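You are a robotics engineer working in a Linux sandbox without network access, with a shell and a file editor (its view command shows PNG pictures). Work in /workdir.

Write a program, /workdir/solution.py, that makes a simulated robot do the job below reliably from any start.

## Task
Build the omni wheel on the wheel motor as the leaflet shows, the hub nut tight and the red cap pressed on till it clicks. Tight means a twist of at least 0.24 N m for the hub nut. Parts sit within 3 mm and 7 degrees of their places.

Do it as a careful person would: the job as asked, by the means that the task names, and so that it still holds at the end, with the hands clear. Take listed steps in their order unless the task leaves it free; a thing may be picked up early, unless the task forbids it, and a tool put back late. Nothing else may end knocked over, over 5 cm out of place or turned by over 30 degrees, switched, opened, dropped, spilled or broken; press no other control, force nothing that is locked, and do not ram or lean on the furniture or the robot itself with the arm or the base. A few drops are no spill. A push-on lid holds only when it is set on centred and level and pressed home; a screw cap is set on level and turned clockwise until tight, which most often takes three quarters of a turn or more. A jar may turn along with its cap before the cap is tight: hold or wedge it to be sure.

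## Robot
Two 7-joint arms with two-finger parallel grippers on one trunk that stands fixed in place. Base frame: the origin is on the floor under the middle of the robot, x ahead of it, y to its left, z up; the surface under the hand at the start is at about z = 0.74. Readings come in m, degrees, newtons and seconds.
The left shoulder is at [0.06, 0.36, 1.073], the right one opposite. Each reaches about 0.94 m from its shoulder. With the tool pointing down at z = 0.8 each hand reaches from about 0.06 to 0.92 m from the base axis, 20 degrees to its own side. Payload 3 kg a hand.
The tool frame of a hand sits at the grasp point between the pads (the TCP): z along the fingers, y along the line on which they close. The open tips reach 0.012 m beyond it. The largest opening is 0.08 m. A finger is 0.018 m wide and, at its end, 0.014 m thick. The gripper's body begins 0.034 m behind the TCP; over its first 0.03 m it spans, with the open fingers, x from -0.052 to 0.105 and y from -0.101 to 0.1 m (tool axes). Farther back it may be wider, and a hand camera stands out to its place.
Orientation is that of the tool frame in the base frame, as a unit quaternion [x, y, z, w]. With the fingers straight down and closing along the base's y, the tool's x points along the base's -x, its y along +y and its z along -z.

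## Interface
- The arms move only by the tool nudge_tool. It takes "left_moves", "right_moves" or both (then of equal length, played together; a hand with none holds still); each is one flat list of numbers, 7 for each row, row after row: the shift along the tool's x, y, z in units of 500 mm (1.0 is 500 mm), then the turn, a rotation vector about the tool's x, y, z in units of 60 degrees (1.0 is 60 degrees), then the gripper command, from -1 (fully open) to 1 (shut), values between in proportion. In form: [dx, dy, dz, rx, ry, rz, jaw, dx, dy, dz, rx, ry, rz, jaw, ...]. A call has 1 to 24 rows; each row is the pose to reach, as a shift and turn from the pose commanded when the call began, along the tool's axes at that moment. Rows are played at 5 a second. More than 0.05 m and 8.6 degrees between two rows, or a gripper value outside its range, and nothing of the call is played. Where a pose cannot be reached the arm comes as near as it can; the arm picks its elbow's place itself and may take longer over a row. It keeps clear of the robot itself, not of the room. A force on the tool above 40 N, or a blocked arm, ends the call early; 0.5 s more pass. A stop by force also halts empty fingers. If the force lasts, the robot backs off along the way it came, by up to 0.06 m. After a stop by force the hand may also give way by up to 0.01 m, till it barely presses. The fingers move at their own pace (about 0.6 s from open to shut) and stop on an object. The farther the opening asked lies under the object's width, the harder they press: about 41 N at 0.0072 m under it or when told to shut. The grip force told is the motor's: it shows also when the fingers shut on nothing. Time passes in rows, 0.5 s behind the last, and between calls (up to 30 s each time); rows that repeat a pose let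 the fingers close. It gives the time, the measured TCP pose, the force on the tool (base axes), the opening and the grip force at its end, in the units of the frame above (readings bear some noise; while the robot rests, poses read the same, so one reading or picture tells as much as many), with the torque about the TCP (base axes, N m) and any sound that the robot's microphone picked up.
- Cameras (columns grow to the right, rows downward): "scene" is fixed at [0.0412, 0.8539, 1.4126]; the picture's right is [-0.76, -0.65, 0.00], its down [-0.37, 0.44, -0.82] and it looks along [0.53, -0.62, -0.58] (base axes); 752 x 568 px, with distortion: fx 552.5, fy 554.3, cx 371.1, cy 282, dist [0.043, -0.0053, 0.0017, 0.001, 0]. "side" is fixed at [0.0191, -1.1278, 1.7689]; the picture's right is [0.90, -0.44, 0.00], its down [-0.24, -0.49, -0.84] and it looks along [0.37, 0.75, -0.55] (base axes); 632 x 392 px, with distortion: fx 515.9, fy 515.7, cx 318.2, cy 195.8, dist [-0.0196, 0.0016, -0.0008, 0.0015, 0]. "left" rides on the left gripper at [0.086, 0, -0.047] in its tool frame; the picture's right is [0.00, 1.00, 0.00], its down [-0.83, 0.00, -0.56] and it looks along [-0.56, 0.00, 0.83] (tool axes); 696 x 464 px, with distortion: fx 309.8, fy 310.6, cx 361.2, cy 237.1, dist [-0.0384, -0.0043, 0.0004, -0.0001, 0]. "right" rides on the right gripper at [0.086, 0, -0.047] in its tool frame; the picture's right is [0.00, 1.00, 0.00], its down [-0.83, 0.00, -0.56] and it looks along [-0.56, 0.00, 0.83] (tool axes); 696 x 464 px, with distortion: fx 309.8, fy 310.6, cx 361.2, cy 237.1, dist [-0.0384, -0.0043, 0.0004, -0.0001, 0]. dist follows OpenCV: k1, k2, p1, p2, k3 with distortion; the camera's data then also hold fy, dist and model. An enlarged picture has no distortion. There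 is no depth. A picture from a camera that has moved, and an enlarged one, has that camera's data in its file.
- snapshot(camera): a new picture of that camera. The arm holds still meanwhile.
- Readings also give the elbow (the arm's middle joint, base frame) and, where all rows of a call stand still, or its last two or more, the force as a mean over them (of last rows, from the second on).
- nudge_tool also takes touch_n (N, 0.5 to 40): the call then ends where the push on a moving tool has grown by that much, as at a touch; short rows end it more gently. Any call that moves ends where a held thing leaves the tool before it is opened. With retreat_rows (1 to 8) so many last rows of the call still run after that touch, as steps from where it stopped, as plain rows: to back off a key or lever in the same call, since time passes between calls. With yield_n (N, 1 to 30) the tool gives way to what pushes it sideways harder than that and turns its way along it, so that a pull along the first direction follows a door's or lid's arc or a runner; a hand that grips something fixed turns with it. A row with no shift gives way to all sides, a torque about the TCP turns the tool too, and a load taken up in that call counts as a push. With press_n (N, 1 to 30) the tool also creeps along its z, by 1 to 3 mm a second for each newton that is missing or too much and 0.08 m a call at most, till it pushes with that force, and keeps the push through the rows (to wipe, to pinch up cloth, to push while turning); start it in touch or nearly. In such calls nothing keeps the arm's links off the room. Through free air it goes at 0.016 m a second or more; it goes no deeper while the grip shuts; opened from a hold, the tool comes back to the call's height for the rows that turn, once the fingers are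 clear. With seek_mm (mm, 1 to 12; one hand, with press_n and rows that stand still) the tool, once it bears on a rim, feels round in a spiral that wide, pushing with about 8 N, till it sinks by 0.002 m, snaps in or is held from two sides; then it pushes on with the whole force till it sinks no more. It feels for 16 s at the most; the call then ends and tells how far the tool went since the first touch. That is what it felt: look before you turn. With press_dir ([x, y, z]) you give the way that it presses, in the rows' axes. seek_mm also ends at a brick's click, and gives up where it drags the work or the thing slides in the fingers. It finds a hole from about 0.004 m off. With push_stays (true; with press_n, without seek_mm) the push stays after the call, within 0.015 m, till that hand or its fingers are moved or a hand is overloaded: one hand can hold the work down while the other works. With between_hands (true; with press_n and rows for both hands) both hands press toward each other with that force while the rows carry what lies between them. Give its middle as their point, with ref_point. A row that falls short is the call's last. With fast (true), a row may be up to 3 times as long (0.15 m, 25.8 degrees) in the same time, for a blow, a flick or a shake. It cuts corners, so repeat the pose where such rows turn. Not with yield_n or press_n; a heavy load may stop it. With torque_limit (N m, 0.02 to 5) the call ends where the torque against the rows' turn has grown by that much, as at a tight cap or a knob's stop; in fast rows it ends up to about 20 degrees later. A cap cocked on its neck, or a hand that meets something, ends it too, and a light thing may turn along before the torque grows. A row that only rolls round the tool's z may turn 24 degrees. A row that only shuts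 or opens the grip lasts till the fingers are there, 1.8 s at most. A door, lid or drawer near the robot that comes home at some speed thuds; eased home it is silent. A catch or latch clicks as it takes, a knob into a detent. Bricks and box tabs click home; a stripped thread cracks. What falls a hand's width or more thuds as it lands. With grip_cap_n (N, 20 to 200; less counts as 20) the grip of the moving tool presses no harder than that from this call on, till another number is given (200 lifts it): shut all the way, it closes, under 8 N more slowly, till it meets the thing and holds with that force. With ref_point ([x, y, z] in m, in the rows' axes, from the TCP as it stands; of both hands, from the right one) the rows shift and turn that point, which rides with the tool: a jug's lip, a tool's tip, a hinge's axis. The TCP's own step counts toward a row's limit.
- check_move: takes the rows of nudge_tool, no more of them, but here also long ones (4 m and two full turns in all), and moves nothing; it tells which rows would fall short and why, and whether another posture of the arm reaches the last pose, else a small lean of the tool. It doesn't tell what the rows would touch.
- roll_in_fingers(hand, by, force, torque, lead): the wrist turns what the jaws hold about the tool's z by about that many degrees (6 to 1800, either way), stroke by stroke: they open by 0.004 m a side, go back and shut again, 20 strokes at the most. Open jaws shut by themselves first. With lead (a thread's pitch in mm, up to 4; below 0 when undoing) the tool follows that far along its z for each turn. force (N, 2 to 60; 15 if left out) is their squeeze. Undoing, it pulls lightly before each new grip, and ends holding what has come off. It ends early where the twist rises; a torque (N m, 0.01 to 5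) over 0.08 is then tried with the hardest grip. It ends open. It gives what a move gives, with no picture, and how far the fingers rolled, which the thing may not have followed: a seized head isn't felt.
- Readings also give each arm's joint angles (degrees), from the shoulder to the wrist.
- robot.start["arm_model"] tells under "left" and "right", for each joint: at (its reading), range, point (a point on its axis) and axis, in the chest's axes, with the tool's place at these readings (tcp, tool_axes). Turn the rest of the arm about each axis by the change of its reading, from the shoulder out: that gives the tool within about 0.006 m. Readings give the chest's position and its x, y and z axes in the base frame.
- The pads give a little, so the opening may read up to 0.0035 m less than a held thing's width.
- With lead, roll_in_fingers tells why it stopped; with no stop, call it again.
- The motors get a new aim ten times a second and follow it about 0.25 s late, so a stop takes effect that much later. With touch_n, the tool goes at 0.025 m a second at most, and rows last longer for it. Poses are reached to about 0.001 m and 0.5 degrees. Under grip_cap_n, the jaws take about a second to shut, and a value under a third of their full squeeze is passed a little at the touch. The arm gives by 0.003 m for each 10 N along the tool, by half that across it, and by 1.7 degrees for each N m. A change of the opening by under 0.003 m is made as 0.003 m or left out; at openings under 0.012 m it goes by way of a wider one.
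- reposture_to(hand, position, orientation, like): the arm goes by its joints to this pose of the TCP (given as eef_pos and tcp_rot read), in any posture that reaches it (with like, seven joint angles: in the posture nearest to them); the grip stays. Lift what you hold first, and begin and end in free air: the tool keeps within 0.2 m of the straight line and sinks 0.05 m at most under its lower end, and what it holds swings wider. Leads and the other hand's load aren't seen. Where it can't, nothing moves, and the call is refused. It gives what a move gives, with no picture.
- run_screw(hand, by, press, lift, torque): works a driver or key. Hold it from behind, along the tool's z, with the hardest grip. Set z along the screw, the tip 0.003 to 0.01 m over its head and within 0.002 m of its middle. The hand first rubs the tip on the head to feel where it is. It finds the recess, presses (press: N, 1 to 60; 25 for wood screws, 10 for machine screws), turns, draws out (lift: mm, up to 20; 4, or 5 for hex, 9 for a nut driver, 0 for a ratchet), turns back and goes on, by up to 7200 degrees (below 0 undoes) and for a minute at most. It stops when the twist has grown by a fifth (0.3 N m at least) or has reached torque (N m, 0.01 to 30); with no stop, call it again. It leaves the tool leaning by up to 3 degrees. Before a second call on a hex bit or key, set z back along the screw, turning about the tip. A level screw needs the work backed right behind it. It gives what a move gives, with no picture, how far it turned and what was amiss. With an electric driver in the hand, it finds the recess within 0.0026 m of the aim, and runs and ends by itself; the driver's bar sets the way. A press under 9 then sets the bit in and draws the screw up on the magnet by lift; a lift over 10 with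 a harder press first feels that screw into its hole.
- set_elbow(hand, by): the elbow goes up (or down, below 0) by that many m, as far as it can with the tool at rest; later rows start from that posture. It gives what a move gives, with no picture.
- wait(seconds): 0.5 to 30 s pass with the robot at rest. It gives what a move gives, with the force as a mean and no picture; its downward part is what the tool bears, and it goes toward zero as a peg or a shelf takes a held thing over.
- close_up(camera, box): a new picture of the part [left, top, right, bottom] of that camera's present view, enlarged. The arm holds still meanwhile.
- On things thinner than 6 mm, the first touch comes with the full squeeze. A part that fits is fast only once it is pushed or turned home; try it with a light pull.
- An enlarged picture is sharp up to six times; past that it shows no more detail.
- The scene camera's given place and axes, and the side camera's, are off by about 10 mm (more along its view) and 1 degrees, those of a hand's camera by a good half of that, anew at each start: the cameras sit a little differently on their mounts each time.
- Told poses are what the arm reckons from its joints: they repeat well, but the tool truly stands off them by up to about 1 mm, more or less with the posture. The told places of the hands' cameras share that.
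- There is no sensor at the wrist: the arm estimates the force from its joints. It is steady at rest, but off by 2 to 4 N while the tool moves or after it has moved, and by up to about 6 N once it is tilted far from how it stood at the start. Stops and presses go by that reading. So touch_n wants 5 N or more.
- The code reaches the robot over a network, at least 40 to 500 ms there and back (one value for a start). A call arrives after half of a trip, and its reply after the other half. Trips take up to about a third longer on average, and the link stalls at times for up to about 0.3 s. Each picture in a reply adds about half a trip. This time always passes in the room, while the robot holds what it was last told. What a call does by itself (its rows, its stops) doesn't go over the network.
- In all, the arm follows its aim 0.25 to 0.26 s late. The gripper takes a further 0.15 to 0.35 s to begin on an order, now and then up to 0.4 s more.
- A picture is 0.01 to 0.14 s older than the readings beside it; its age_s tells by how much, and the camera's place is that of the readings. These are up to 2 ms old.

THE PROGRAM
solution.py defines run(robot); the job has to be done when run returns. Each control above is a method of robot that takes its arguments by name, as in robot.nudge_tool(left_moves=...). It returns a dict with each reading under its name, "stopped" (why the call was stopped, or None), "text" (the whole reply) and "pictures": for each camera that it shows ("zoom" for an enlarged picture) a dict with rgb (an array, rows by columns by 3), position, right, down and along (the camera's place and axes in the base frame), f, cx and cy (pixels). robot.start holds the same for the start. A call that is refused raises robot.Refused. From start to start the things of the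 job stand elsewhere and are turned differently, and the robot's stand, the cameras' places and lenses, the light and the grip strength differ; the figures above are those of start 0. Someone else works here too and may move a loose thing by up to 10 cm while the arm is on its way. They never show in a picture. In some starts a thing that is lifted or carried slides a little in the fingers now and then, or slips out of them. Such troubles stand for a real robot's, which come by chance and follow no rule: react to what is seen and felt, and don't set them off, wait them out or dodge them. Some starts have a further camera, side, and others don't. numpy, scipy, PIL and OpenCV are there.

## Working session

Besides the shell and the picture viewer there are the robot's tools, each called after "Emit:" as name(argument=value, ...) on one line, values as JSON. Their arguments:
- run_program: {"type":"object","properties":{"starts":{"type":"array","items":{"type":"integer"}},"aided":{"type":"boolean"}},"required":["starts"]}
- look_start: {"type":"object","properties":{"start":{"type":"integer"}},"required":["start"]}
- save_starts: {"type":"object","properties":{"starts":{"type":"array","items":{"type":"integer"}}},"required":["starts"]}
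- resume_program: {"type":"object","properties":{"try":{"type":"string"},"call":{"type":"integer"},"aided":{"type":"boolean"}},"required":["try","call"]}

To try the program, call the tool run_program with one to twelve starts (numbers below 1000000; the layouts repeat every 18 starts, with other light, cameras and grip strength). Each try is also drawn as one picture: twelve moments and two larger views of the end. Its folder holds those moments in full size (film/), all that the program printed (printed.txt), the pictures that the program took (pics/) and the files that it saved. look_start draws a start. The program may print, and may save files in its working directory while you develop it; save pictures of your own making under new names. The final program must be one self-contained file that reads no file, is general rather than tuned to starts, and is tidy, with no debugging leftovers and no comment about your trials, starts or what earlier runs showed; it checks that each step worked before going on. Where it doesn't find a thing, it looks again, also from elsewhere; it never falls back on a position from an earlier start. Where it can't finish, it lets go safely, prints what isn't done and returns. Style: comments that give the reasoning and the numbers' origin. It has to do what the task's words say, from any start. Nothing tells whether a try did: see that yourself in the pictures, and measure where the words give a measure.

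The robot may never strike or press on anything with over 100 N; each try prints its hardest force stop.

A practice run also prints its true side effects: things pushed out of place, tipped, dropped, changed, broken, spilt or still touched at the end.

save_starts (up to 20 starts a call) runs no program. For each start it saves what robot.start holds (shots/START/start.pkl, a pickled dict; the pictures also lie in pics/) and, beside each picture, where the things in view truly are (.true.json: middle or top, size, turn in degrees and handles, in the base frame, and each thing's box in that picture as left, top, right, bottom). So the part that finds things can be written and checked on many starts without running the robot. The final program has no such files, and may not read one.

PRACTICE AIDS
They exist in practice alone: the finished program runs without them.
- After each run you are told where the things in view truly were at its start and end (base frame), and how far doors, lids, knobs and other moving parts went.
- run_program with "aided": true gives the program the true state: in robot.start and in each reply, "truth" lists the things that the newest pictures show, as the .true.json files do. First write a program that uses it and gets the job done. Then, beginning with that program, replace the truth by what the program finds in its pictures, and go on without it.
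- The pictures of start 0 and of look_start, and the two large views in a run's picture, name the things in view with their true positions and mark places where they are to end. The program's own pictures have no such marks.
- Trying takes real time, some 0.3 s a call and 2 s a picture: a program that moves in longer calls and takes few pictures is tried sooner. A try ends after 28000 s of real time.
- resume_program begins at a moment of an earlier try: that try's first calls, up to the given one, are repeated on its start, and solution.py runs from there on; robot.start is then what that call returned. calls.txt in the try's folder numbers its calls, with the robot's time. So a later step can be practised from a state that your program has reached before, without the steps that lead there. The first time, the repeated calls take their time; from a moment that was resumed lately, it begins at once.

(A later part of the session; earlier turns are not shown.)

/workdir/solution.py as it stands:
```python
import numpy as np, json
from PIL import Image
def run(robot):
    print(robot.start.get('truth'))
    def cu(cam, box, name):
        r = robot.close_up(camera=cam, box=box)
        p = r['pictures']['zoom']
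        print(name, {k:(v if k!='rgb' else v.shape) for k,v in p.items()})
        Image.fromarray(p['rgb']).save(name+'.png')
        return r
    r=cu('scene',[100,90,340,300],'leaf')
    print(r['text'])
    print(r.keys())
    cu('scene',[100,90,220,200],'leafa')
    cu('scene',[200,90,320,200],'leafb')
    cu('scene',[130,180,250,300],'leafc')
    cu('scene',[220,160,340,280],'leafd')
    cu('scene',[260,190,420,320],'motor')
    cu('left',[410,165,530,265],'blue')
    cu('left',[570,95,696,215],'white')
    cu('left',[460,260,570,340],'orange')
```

```bash
cd /workdir; ls -R runs/002_start0; head -c 600 runs/002_start0/printed.txt; cat runs/002_start0/calls.txt
```

```text
runs/002_start0:
blue.png
calls.txt
film
film.png
leaf.png
leafa.png
leafb.png
leafc.png
leafd.png
motor.png
orange.png
pics
printed.txt
solution.py
white.png

runs/002_start0/film:
00_0s.png
01_0s.png
02_0s.png
03_0s.png
04_0s.png
05_0s.png
06_4s.png
07_4s.png
08_4s.png
09_4s.png
10_4s.png
11_4s.png

runs/002_start0/pics:
000_left.json
000_left.png
000_right.json
000_right.png
000_scene.json
000_scene.png
000_side.json
000_side.png
001_zoom.json
001_zoom.png
002_zoom.json
002_zoom.png
003_zoom.json
003_zoom.png
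004_zoom.json
004_zoom.png
005_zoom.json
005_zoom.png
006_zoom.json
006_zoom.png
007_zoom.json
007_zoom.png
008_zoom.json
008_zoom.png
009_zoom.json
009_zoom.png
[{'name': 'blue star plate', 'centre': [0.691, 0.386, 0.746], 'size': [0.144, 0.139, 0.012], 'yaw': 96.0, 'tilt': 0, 'foot_top_z': [0.74, 0.752]}, {'name': 'white star plate', 'centre': [0.584, 0.601, 0.751], 'size': [0.144, 0.144, 0.022], 'yaw': -107.0, 'tilt': 0, 'foot_top_z': [0.74, 0.762]}, {'name': 'orange star plate', 'centre': [0.882, 0.511, 0.747], 'size': [0.139, 0.144, 0.014], 'yaw': -74.0, 'tilt': 0, 'foot_top_z': [0.74, 0.754]}, {'name': 'rubber roller', 'centre': [0.514, 0.022, 0.759], 'size': [0.048, 0.022, 0.022], 'yaw': 18.0, 'tilt': 11, 'foot_top_z': [0.747, 0.772]}, {'name': 1 0.1 s close_up
2 0.6 s close_up
3 1.1 s close_up
4 1.6 s close_up
5 2.0 s close_up
6 2.5 s close_up
7 3.0 s close_up
8 3.5 s close_up
9 3.9 s close_up
```

View /workdir/runs/002_start0/leaf.png

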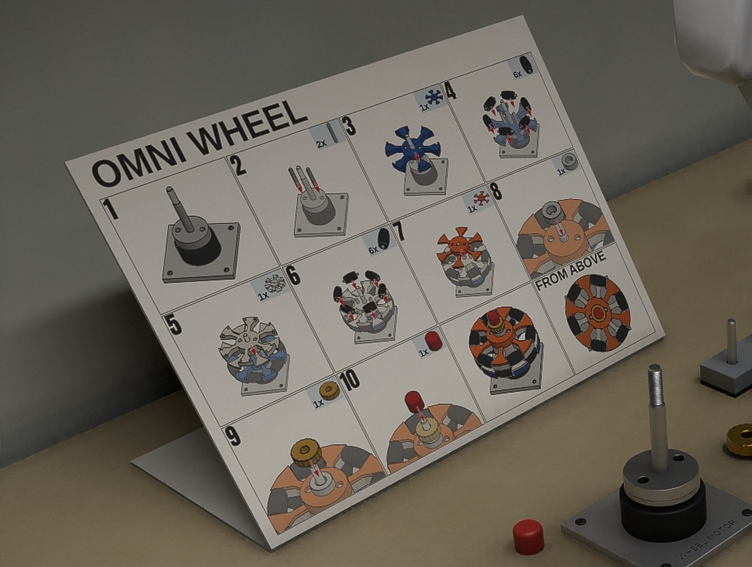

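View /workdir/runs/002_start0/motor.png

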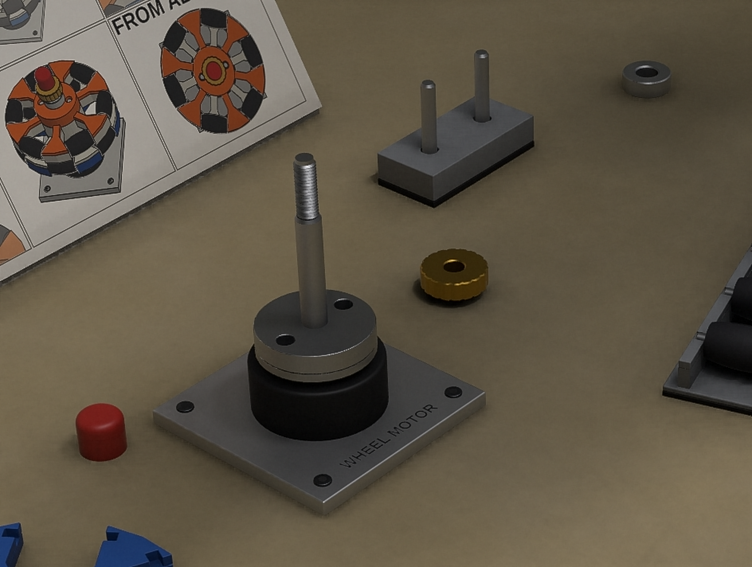

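View /workdir/runs/002_start0/leafb.png

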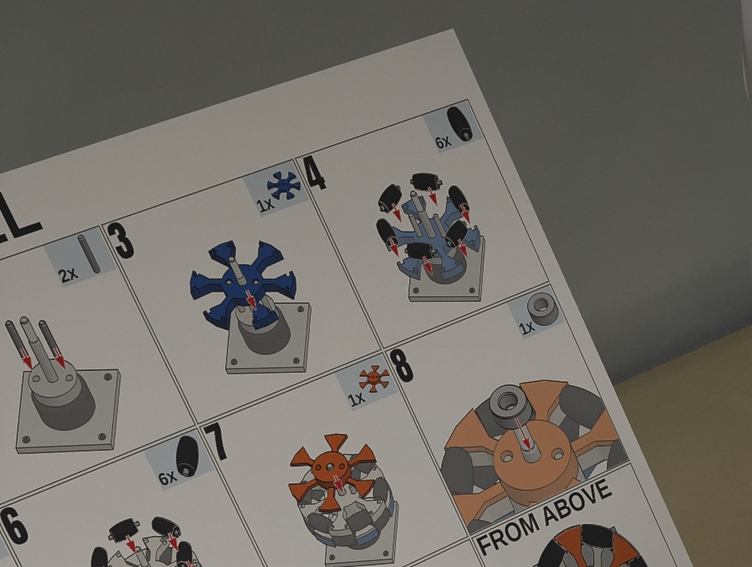

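View /workdir/runs/002_start0/leafc.png

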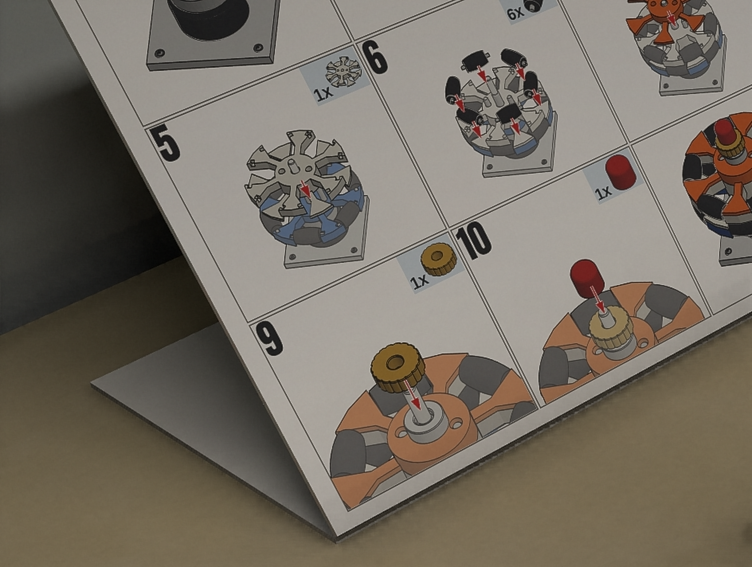

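View /workdir/runs/002_start0/leafd.png

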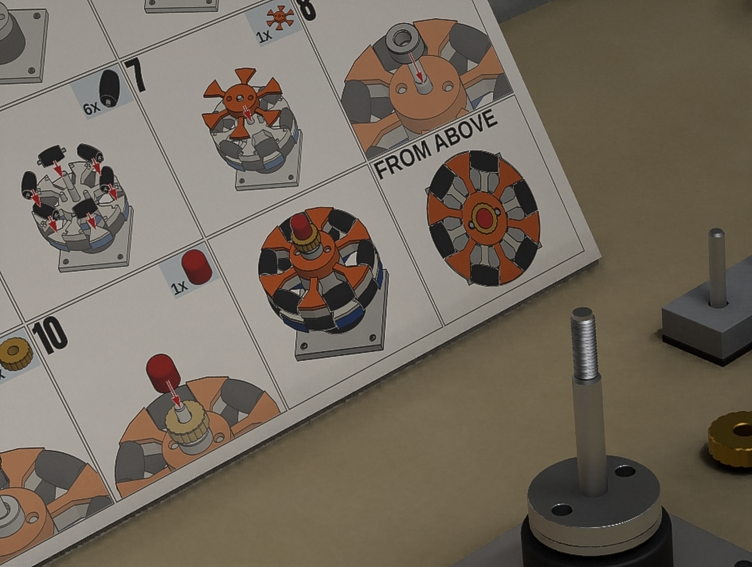

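View /workdir/runs/002_start0/blue.png

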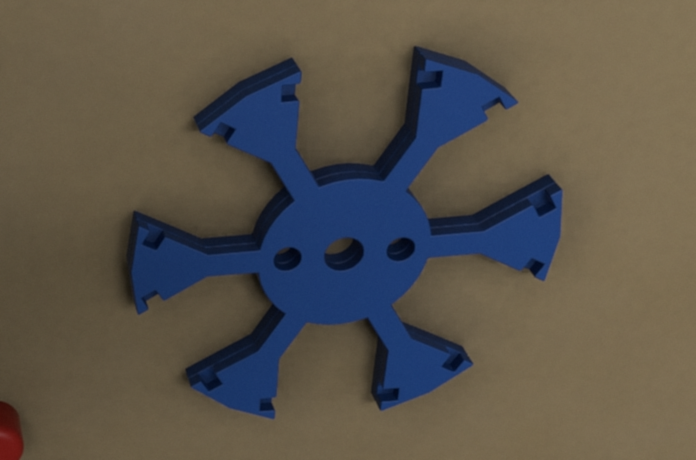

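View /workdir/runs/002_start0/white.png

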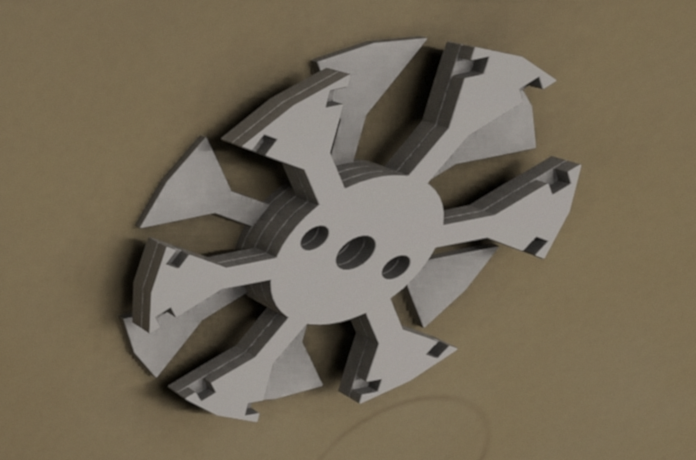

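View /workdir/runs/002_start0/orange.png

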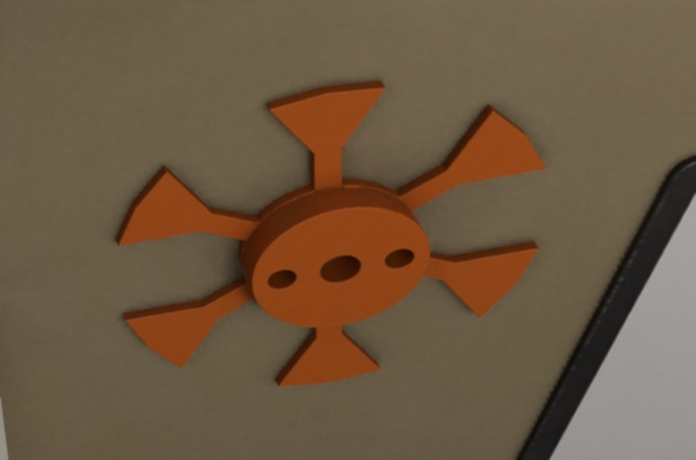

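```bash
cd /workdir; mkdir -p dev; python3 -c "
from PIL import Image
import os
for cam in ['scene','left','right']:
  for part in range(2):
    ims=[Image.open(f'shots/{s}/pics/000_{cam}.png') for s in range(part*9,part*9+9)]
    print([i.size for i in ims])
    W,H=640,450
    sh=Image.new('RGB',(W*3,H*3))
    for i,im in enumerate(ims): sh.paste(im.resize((W,H)),((i%3)*W,(i//3)*H))
    sh.save(f'dev/sheet_{cam}{part}.png')
"; python3 -c "
import pickle,numpy as np
for s in range(18):
    d=pickle.load(open(f'/workdir/shots/{s}/start.pkl','rb'))
    print(s,d['left_eef_pos'],d['right_eef_pos'],d['chest position'],d['pictures']['scene']['position'],d['pictures']['left']['f'],d['pictures']['left']['cx'],d['pictures']['left']['cy'],d['pictures']['left']['dist'], d['pictures']['left']['position']-d['left_eef_pos'], list(d['pictures']))
"
```

```text
[(752, 568), (752, 568), (752, 568), (752, 568), (752, 568), (752, 568), (752, 568), (752, 568), (752, 568)]
[(752, 568), (752, 568), (752, 568), (752, 568), (752, 568), (752, 568), (752, 568), (752, 568), (752, 568)]
[(696, 464), (696, 464), (696, 464), (696, 464), (696, 464), (696, 464), (696, 464), (696, 464), (696, 464)]
[(696, 464), (696, 464), (696, 464), (696, 464), (696, 464), (696, 464), (696, 464), (696, 464), (696, 464)]
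[(696, 464), (696, 464), (696, 464), (696, 464), (696, 464), (696, 464), (696, 464), (696, 464), (696, 464)]
[(696, 464), (696, 464), (696, 464), (696, 464), (696, 464), (696, 464), (696, 464), (696, 464), (696, 464)]
0 [0.5365, 0.2183, 1.1193] [0.558, -0.14, 1.1508] [-0.0, 0.0001, 1.073] [0.0412 0.8539 1.4126] 309.8 361.2 237.1 [-0.0384 -0.0043  0.0004 -0.0001  0.    ] [-0.0857  0.0003  0.0465] ['scene', 'right', 'left', 'side']
1 [0.64, 0.0201, 1.1085] [0.4719, -0.4742, 1.0955] [-0.0001, -0.0001, 1.073] [0.2154 0.6719 1.5275] 309.8 361.2 237.1 [-0.0384 -0.0043  0.0004 -0.0001  0.    ] [-0.0855  0.0003  0.047 ] ['scene', 'right', 'left', 'side']
2 [0.6331, 0.1787, 1.1] [0.5412, -0.2671, 1.1557] [0.0, -0.0001, 1.0729] [0.2262 0.9078 1.9349] 309.8 361.2 237.1 [-0.0384 -0.0043  0.0004 -0.0001  0.    ] [-0.0856 -0.0005  0.0464] ['scene', 'right', 'left', 'side']
3 [0.4045, 0.0675, 1.0971] [0.4883, -0.42, 1.1433] [-0.0001, 0.0001, 1.073] [0.1414 0.7936 1.4621] 309.8 361.2 237.1 [-0.0384 -0.0043  0.0004 -0.0001  0.    ] [-0.0855  0.      0.0466] ['scene', 'right', 'left', 'side']
4 [0.6706, 0.1451, 1.1086] [0.4781, -0.3201, 1.1268] [-0.0, -0.0001, 1.073] [0.0568 0.7012 1.4256] 309.8 361.2 237.1 [-0.0384 -0.0043  0.0004 -0.0001  0.    ] [-0.0862  0.0004  0.0467] ['scene', 'right', 'left', 'side']
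5 [0.5275, 0.1509, 1.1039] [0.4404, -0.3257, 1.0835] [-0.0, -0.0, 1.0732] [-0.0116  0.6716  1.4059] 309.8 361.2 237.1 [-0.0384 -0.0043  0.0004 -0.0001  0.    ] [-8.62e-02  1.00e-04  4.67e-02] ['scene', 'right', 'left', 'side']
6 [0.6258, 0.2538, 1.1468] [0.5807, -0.1927, 1.1297] [-0.0, 0.0001, 1.073] [0.1675 0.7301 1.5833] 309.8 361.2 237.1 [-0.0384 -0.0043  0.0004 -0.0001  0.    ] [-0.0858  0.0005  0.0467] ['scene', 'right', 'left', 'side']
7 [0.5823, 0.1204, 1.1107] [0.4942, -0.3208, 1.1121] [0.0001, 0.0001, 1.0731] [0.2223 0.7471 1.5965] 309.8 361.2 237.1 [-0.0384 -0.0043  0.0004 -0.0001  0.    ] [-0.0859 -0.0005  0.0465] ['scene', 'right', 'left', 'side']
8 [0.5894, 0.1537, 1.1167] [0.6125, -0.3125, 1.1339] [0.0001, -0.0001, 1.073] [0.2052 0.837  1.5141] 309.8 361.2 237.1 [-0.0384 -0.0043  0.0004 -0.0001  0.    ] [-0.0859 -0.0001  0.0465] ['scene', 'right', 'left', 'side']
9 [0.5151, 0.2059, 1.0577] [0.5508, -0.3007, 1.1459] [0.0, 0.0002, 1.0732] [0.2573 0.8575 1.5027] 309.8 361.2 237.1 [-0.0384 -0.0043  0.0004 -0.0001  0.    ] [-0.0851 -0.0002  0.0469] ['scene', 'right', 'left', 'side']
10 [0.5407, 0.173, 1.1098] [0.5144, -0.3026, 1.0678] [0.0001, 0.0002, 1.073] [1.0464 0.5079 1.6888] 309.8 361.2 237.1 [-0.0384 -0.0043  0.0004 -0.0001  0.    ] [-0.086   0.0004  0.0467] ['scene', 'right', 'left', 'side']
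11 [0.6033, 0.2138, 1.1045] [0.5738, -0.2135, 1.1018] [-0.0001, 0.0001, 1.073] [0.2314 0.9938 1.8587] 309.8 361.2 237.1 [-0.0384 -0.0043  0.0004 -0.0001  0.    ] [-0.0858 -0.0005  0.0468] ['scene', 'right', 'left', 'side']
12 [0.6258, 0.1223, 1.1647] [0.5777, -0.355, 1.082] [-0.0, -0.0001, 1.0728] [0.3713 0.756  1.5801] 309.8 361.2 237.1 [-0.0384 -0.0043  0.0004 -0.0001  0.    ] [-8.62e-02  1.00e-04  4.70e-02] ['scene', 'right', 'left', 'side']
13 [0.6242, 0.1566, 1.0597] [0.5646, -0.3196, 1.0725] [-0.0002, -0.0001, 1.0729] [-0.1017  1.0604  1.6992] 309.8 361.2 237.1 [-0.0384 -0.0043  0.0004 -0.0001  0.    ] [-0.0861 -0.0002  0.0464] ['scene', 'right', 'left', 'side']
14 [0.5625, 0.292, 1.0847] [0.6584, -0.223, 1.1634] [-0.0001, -0.0, 1.0732] [0.4146 0.8158 1.6451] 309.8 361.2 237.1 [-0.0384 -0.0043  0.0004 -0.0001  0.    ] [-0.0856 -0.0002  0.0468] ['scene', 'right', 'left', 'side']
15 [0.6203, 0.215, 1.1653] [0.5854, -0.3242, 1.142] [-0.0001, 0.0002, 1.0731] [-0.014   1.0644  1.7121] 309.8 361.2 237.1 [-0.0384 -0.0043  0.0004 -0.0001  0.    ] [-0.0858  0.0005  0.0468] ['scene', 'right', 'left', 'side']
16 [0.4087, 0.0386, 1.0717] [0.4216, -0.3831, 1.082] [-0.0, -0.0001, 1.073] [0.0335 0.7262 1.4773] 309.8 361.2 237.1 [-0.0384 -0.0043  0.0004 -0.0001  0.    ] [-0.086  -0.0002  0.0465] ['scene', 'right', 'left', 'side']
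17 [0.6196, 0.286, 1.1075] [0.654, -0.18, 1.1063] [-0.0002, 0.0001, 1.0731] [0.2188 0.8633 1.7298] 309.8 361.2 237.1 [-0.0384 -0.0043  0.0004 -0.0001  0.    ] [-0.0856  0.      0.0466] ['scene', 'right', 'left', 'side']
```

View /workdir/dev/sheet_scene0.png

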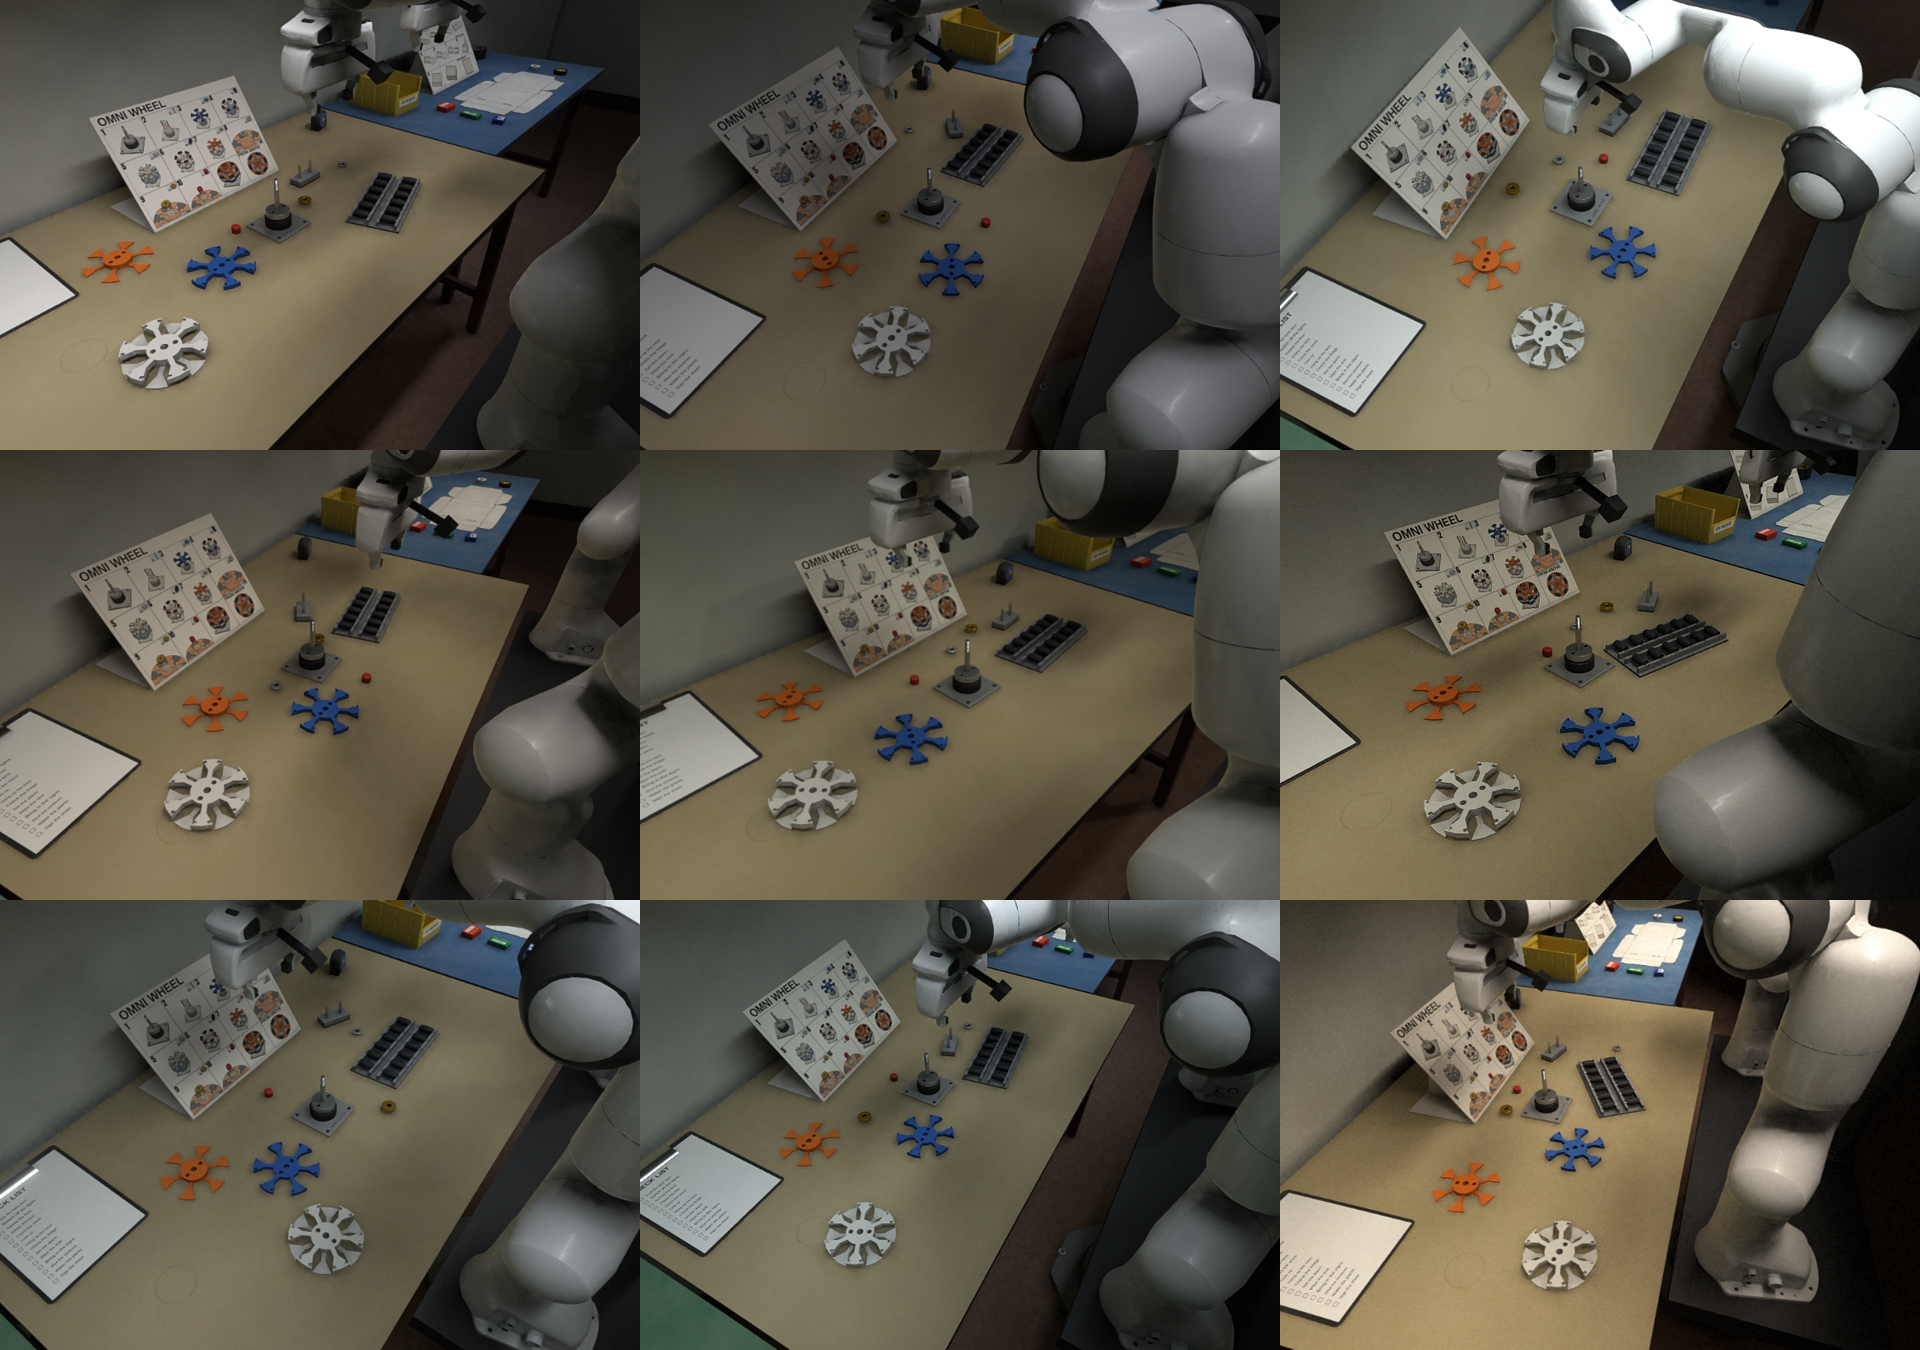

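View /workdir/dev/sheet_left1.png

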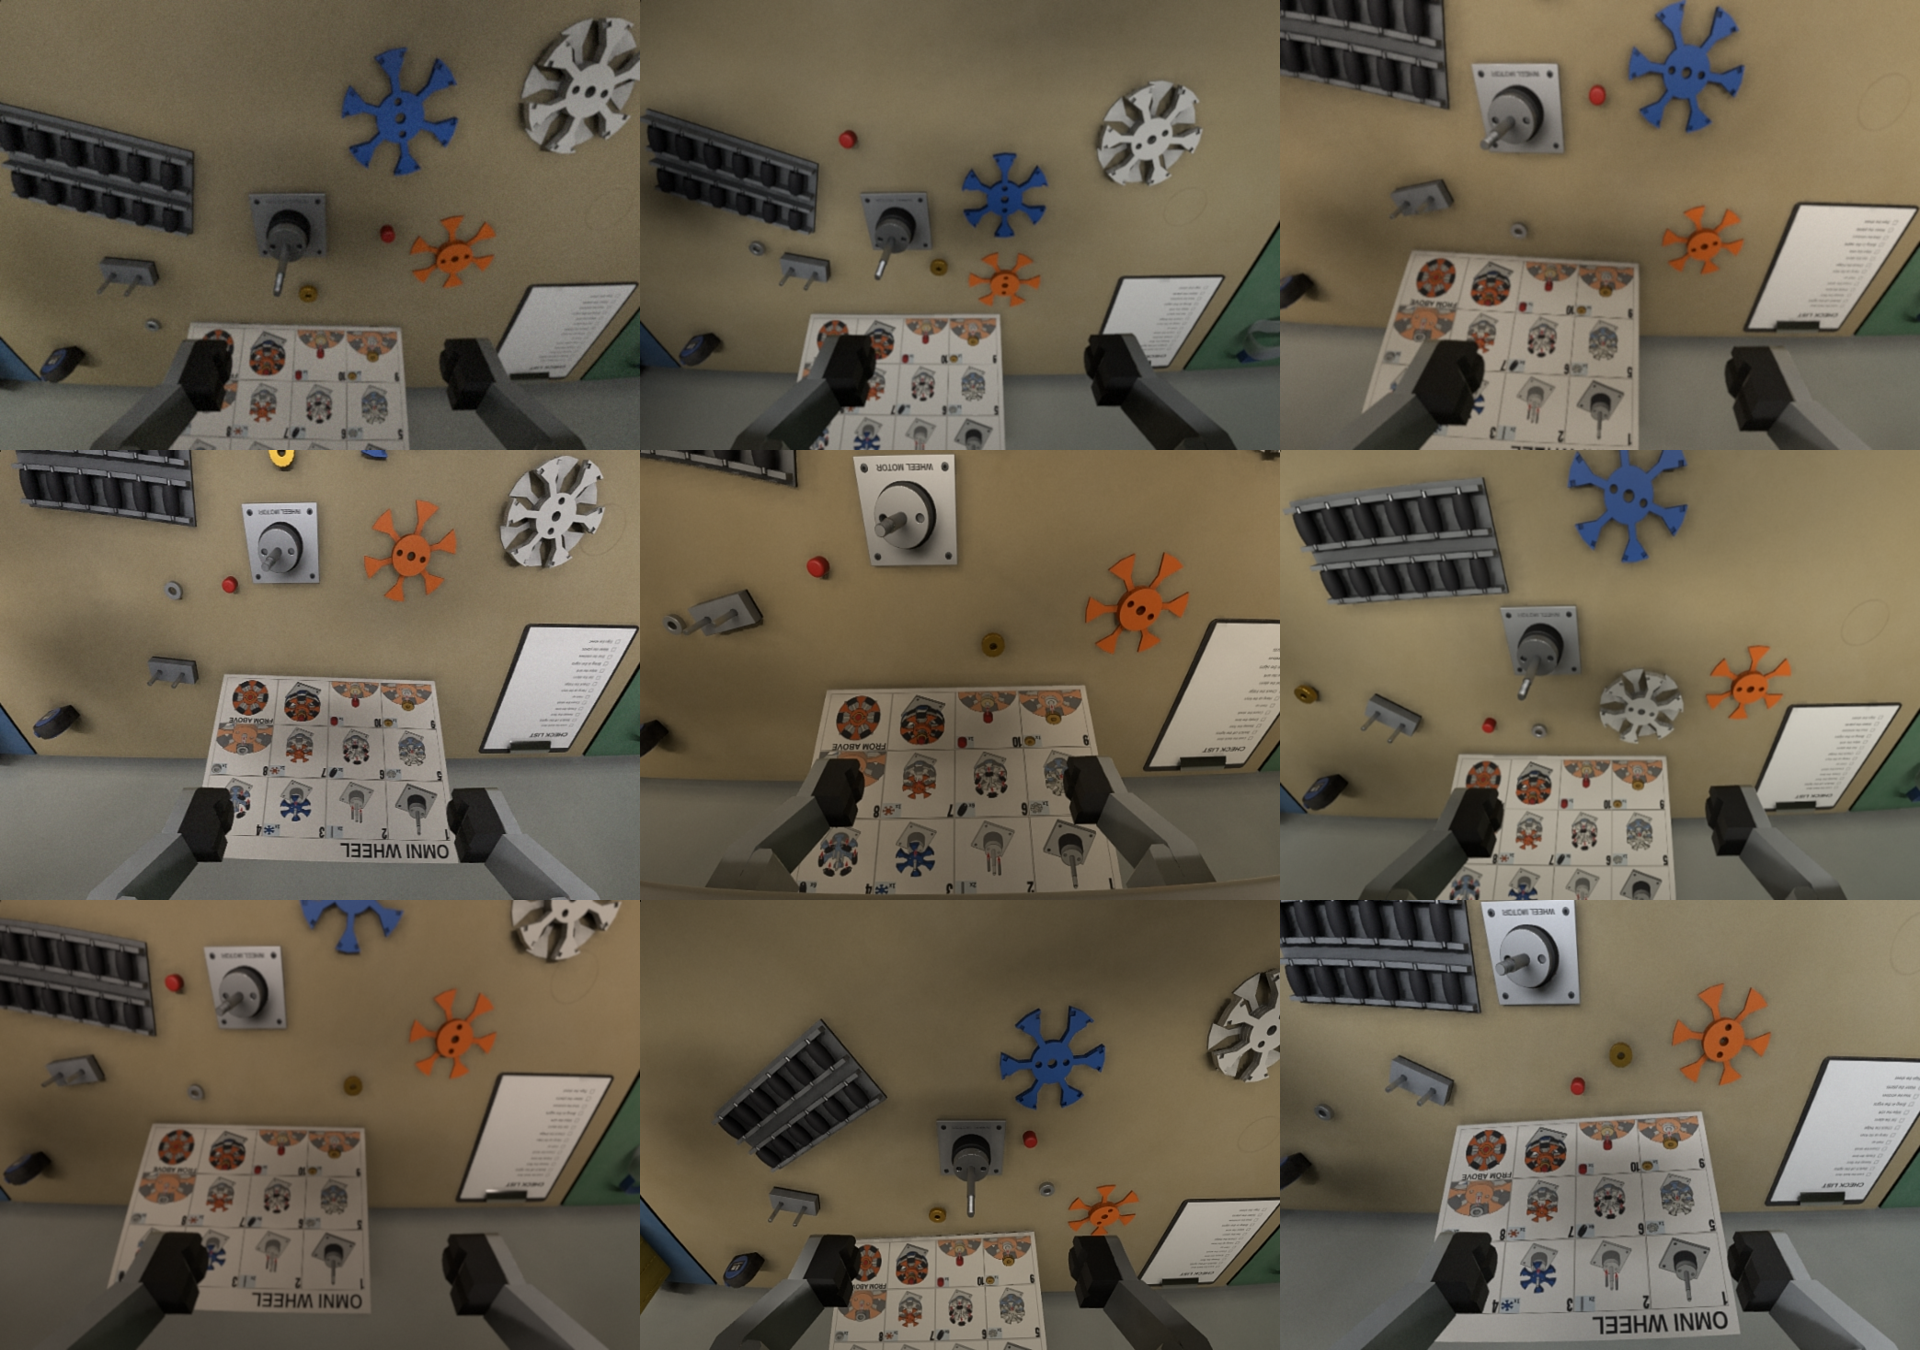

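```bash
cd /workdir; cat > dev/lib0.py <<'E'
import numpy as np, json, pickle, time
from PIL import Image
from scipy.spatial.transform import Rotation as Rot
DOWN = np.diag([-1.,1.,-1.])
def rz(a): return Rot.from_euler('z',a,degrees=True).as_matrix()
def ry(a): return Rot.from_euler('y',a,degrees=True).as_matrix()
def rx(a): return Rot.from_euler('x',a,degrees=True).as_matrix()
LOG=[]
class Arm:
    def __init__(s, robot, side):
        s.robot=robot; s.side=side; s.take(robot.start); s.cp=s.p.copy(); s.cR=s.R.copy(); s.jaw=s.opening if s.grip<5 else 0
    def take(s,r):
        s.r=r
        s.p=np.array(r[s.side+'_eef_pos']); s.R=Rot.from_quat(r[s.side+'_tcp_rot']).as_matrix()
        s.F=np.array(r[s.side+'_contact_force']); s.M=np.array(r[s.side+'_moment']); s.opening=r[s.side+'_opening']; s.grip=r[s.side+'_gripper_force']; s.q=np.array(r[s.side+'_joint angles'])
    def rows(s,poses):
        out=[]
        for p,R,j in poses:
            out+=list(s.cR.T@(p-s.cp)/0.5)+list(np.degrees(Rot.from_matrix(s.cR.T@R).as_rotvec())/60)+[float(np.clip(1-j/0.04,-1,1))]
        return [float(x) for x in out]
    def go(s,p=None,R=None,jaw=None,step=0.04,turn=8.0,hold=0,verbose=True,**kw):
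        p=s.cp if p is None else np.array(p,float); R=s.cR if R is None else R
        if jaw is not None: s.jaw=jaw
        rv=Rot.from_matrix(s.cR.T@R).as_rotvec()
        n=max(1,int(np.ceil(max(np.linalg.norm(p-s.cp)/step,np.degrees(np.linalg.norm(rv))/turn))))
        poses=[(s.cp+(p-s.cp)*i/n,s.cR@Rot.from_rotvec(rv*i/n).as_matrix(),s.jaw) for i in range(1,n+1)]
        poses+= [poses[-1]]*hold
        while poses:
            t=time.time()
            r=s.robot.nudge_tool(**{s.side+'_moves':s.rows(poses[:24])},**kw)
            s.take(r); s.cp,s.cR,_=poses[:24][-1]; poses=poses[24:]
            if verbose: print(s.side,'t',r['clock'],'real %.1f'%(time.time()-t),'p',s.p,'err mm',np.round((s.p-s.cp)*1e3,1),'deg',np.round(np.degrees(Rot.from_matrix(s.R@s.cR.T).as_rotvec()),2),'F',s.F,'open',s.opening,s.grip,'q',s.q,r['stopped'])
            if r['stopped']:
                print(r['text'])
                s.cp=s.p.copy(); s.cR=s.R.copy(); break
        return r
    def pic(s,name,box=None,cam=None):
        t=time.time()
        cam=cam or s.side
        if box is None: r=s.robot.snapshot(camera=cam); P=r['pictures'][cam]
        else: r=s.robot.close_up(camera=cam,box=[int(b) for b in box]); P=r['pictures']['zoom']
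        d=dict(P); d.update(name=name,p=s.p,R=s.R,q=s.q,side=s.side,opening=s.opening,cam=cam)
        Image.fromarray(P['rgb']).save(name+'.png'); pickle.dump(d,open(name+'.pkl','wb'))
        print('pic',name,'real %.1f'%(time.time()-t))
        return r
    def zoom(s,name,X,half):
        c=s.p+s.R@[0.086,0,-0.047]; d=s.R.T@(np.array(X)-c)
        z=d@[-0.563,0,0.8265]; u=361.2+309.8*d[1]/z; v=237.1+310.6*(d@[-0.8265,0,-0.563])/z
        h=310*half/z
        return s.pic(name,[max(0,u-h*1.5),max(0,v-h),min(696,u+h*1.5),min(464,v+h)])
    def view(s,X,dist,R,**kw):
        c=np.array(X)-R@np.array([-0.563,0,0.8265])*dist
        return s.go(c-R@[0.086,0,-0.047],R,**kw)
E
cat dev/lib0.py > solution.py; cat >> solution.py <<'E'
def run(robot):
    L=Arm(robot,'left'); Rr=Arm(robot,'right')
    r=L.go(L.p+[0,0,-0.01]); print(r['text']); print(r.keys(), r['pictures'].keys())
    r=L.pic('hand',[300,0,520,170],'scene')
    r=L.pic('hand2',[280,30,400,190],'side')
    r=L.pic('a0'); print(r['text'])
    Rr.go([0.45,-0.35,1.05])
    M=np.array([0.718,0.192,0.79])
    i=0
    for yaw,pitch,roll,d in [(0,0,0,0.3),(0,30,0,0.28),(50,10,0,0.28),(-50,10,0,0.28),(-90,0,0,0.28),(0,0,25,0.3),(0,-25,0,0.3),(0,-40,0,0.33)]:
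        L.view(M,d,rz(yaw)@rx(roll)@ry(pitch)@DOWN)
        L.pic(f'm{i}'); L.zoom(f'mz{i}',M+[0,0,0.02],0.1); i+=1
    L.go([0.55,0.25,1.0],DOWN)
    for nm,X in [('blue',[0.691,0.386,0.746]),('white',[0.584,0.601,0.751]),('orange',[0.882,0.511,0.747])]:
        for k,(yaw,pitch,d) in enumerate([(0,34,0.2),(0,-15,0.22),(-60,-10,0.22)]):
            if nm=='orange' and k==0: pitch=10
            L.view(X,d,rz(yaw)@ry(pitch)@DOWN); L.zoom(f'{nm}{k}',X,0.08)
    L.go([0.45,0.45,1.0],DOWN)
    X=[0.578,-0.067,0.76]
    for k,(yaw,pitch,d) in enumerate([(18,34,0.2),(18,-15,0.22),(70,-10,0.22),(108,-20,0.25)]):
        Rr.view(X,d,rz(yaw)@ry(pitch)@DOWN); Rr.pic(f'rack{k}'); Rr.zoom(f'rackz{k}',X,0.05)
    print(robot.check_move(right_moves=[0,0,0,0,0,3,-1])['text'])
    print(robot.check_move(right_moves=[0,0,0,0,0,-3,-1])['text'])
    print(robot.check_move(right_moves=[0,2,0,0,0,0,-1]))
E
```

```text
(no output)
```

Emit:
run_program(starts=[0])

```text
start 0: the program ran to its end; ended at 74 s after 64 calls; force stops 0; side effects: none; picture: runs/003_start0/film.png
truly, at the start (base frame, m): blue star plate middle [0.691, 0.386, 0.746], turned 96.0 degrees; white star plate middle [0.584, 0.601, 0.751], turned -107.0 degrees; orange star plate middle [0.882, 0.511, 0.747], turned -74.0 degrees; rubber roller middle [0.514, 0.022, 0.759], turned 18.0 degrees; rubber roller middle [0.527, -0.018, 0.759], turned 18.0 degrees; rubber roller middle [0.539, -0.058, 0.759], turned 18.0 degrees; rubber roller middle [0.552, -0.098, 0.759], turned 18.0 degrees; rubber roller middle [0.565, -0.138, 0.759], turned 18.0 degrees; rubber roller middle [0.578, -0.178, 0.759], turned 18.0 degrees; rubber roller middle [0.579, 0.043, 0.759], turned 18.0 degrees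; rubber roller middle [0.591, 0.003, 0.759], turned 18.0 degrees; rubber roller middle [0.604, -0.037, 0.759], turned 18.0 degrees; rubber roller middle [0.617, -0.077, 0.759], turned 18.0 degrees; rubber roller middle [0.63, -0.117, 0.759], turned 18.0 degrees; rubber roller middle [0.643, -0.157, 0.759], turned 18.0 degrees; drive dowel middle [0.818, -0.004, 0.772], turned -89.0 degrees
truly, at the end (base frame, m): blue star plate middle [0.691, 0.386, 0.746], turned 96.0 degrees; white star plate middle [0.584, 0.601, 0.751], turned -107.0 degrees; orange star plate middle [0.882, 0.511, 0.747], turned -74.0 degrees; rubber roller middle [0.514, 0.022, 0.759], turned 18.0 degrees; rubber roller middle [0.527, -0.018, 0.759], turned 18.0 degrees; rubber roller middle [0.539, -0.058, 0.759], turned 18.0 degrees; rubber roller middle [0.552, -0.098, 0.759], turned 18.0 degrees; rubber roller middle [0.565, -0.138, 0.759], turned 18.0 degrees; rubber roller middle [0.578, -0.178, 0.759], turned 18.0 degrees; rubber roller middle [0.579, 0.043, 0.759], turned 18.0 degrees; rubber roller middle [0.591, 0.003, 0.759], turned 18.0 degrees; rubber roller middle [0.604, -0.037, 0.759], turned 18.0 degrees; rubber roller middle [0.617, -0.077, 0.759], turned 18.0 degrees; rubber roller middle [0.63, -0.117, 0.759], turned 18.0 degrees; rubber roller middle [0.643, -0.157, 0.759], turned 18.0 degrees; drive dowel middle [0.818, -0.004, 0.772], turned -89.0 degrees
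 10.5] None
pic white1 real 1.4
left t 48.0 real 1.8 p [0.5464 0.654  0.8654] err mm [ -7.3   0.4 -11.8] deg [ 0.02 -3.81 -0.21] F [ 0.2 -0.2  0.3] open 0.08 0.0 q [  78.4  -54.5 -110.2  121.3  -54.9   48.   -61.1] None
pic white2 real 1.0
left t 51.7 real 2.3 p [0.833  0.5271 0.8759] err mm [-43.3  16.1   7.8] deg [-0.79 -5.75 -6.38] F [0.1 0.1 0.5] open 0.08 0.0 q [ 156.2  -77.  -136.7   29.2  -42.9   85.7  -10.4] None
pic orange0 real 1.4
left t 53.8 real 0.9 p [0.7682 0.5339 0.8684] err mm [-42.3  22.9   1. ] deg [-0.69 -5.54 -6.22] F [ 0.2  2.  -0.1] open 0.08 0.0 q [ 116.   -62.8 -119.8   94.6  -66.    41.2   12.5] None
pic orange1 real 1.0
left t 56.6 real 1.5 p [0.8132 0.5828 0.8774] err mm [-38.5  19.2   4.2] deg [-1.14 -5.63 -6.66] F [0.  1.6 0.1] open 0.08 0.1 q [ 125.7  -77.2 -110.9   63.   -58.1   67.9  -66.2] None
pic orange2 real 1.0
left t 59.9 real 2.1 p [0.3912 0.5164 0.9649] err mm [-58.8  66.4 -35.1] deg [-1.03 -5.97 -6.08] F [1.2 1.2 1.3] open 0.08 0.0 q [ 34.6 -52.  -66.3 158.4 -54.1  56.8   6.2] None
right t 63.3 real 1.8 p [ 0.6202 -0.0544  0.8741] err mm [ 0.3 -1.   1.2] deg [ 0.28 -0.28  0.1 ] F [-0.5  0.4  2.6] open 0.08 0.0 q [23.2 52.1  5.8 66.1  1.1 95.1  9.8] None
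pic rack0 real 1.5
pic rackz0 real 1.2
right t 67.0 real 1.5 p [ 0.5109 -0.0892  0.8809] err mm [ 0.9 -0.1  0.5] deg [-0.14 -0.04 -0.14] F [0.1 2.5 1.4] open 0.08 0.0 q [ 30.2  11.6  -0.4 141.6 -15.1  12.6  26.4] None
pic rack1 real 1.2
pic rackz1 real 1.1
right t 70.0 real 1.2 p [ 0.5576 -0.1242  0.8858] err mm [ 0.4 -0.2 -0.4] deg [ 0.16 -0.26  0.2 ] F [0.1 1.2 1.4] open 0.08 0.0 q [  2.   15.9  22.  132.4   3.3  25.8 -50.3] None
pic rack2 real 1.6
pic rackz2 real 1.2
right t 72.5 real 1.2 p [ 0.6114 -0.1679  0.8915] err mm [ 0.6 -0.   0.2] deg [0.04 0.04 0.1 ] F [-0.5  1.5  1.9] open 0.08 0.1 q [ -16.4   25.    32.7  119.2   10.4   41.4 -102.1] None
pic rack3 real 2.0
pic rackz3 real 1.3
every row is in reach
right hand would fall short: row 1 (row 1: joint 2, 7 at its end (1 is at the shoulder); short by 0.001 m and 23.0 degrees; another posture of the arm reaches the last pose)
{'stopped': None, 'text': 'right hand would fall short: row 1 (row 1: joint 4 at its end (1 is at the shoulder); short by 0.668 m and 0.0 degrees; another posture of the arm reaches the last pose)', 'right hand would fall short': 'row 1 (row 1: joint 4 at its end (1 is at the shoulder); short by 0.668 m and 0.0 degrees; another posture of the arm reaches the last pose)', 'pictures': {}}
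```

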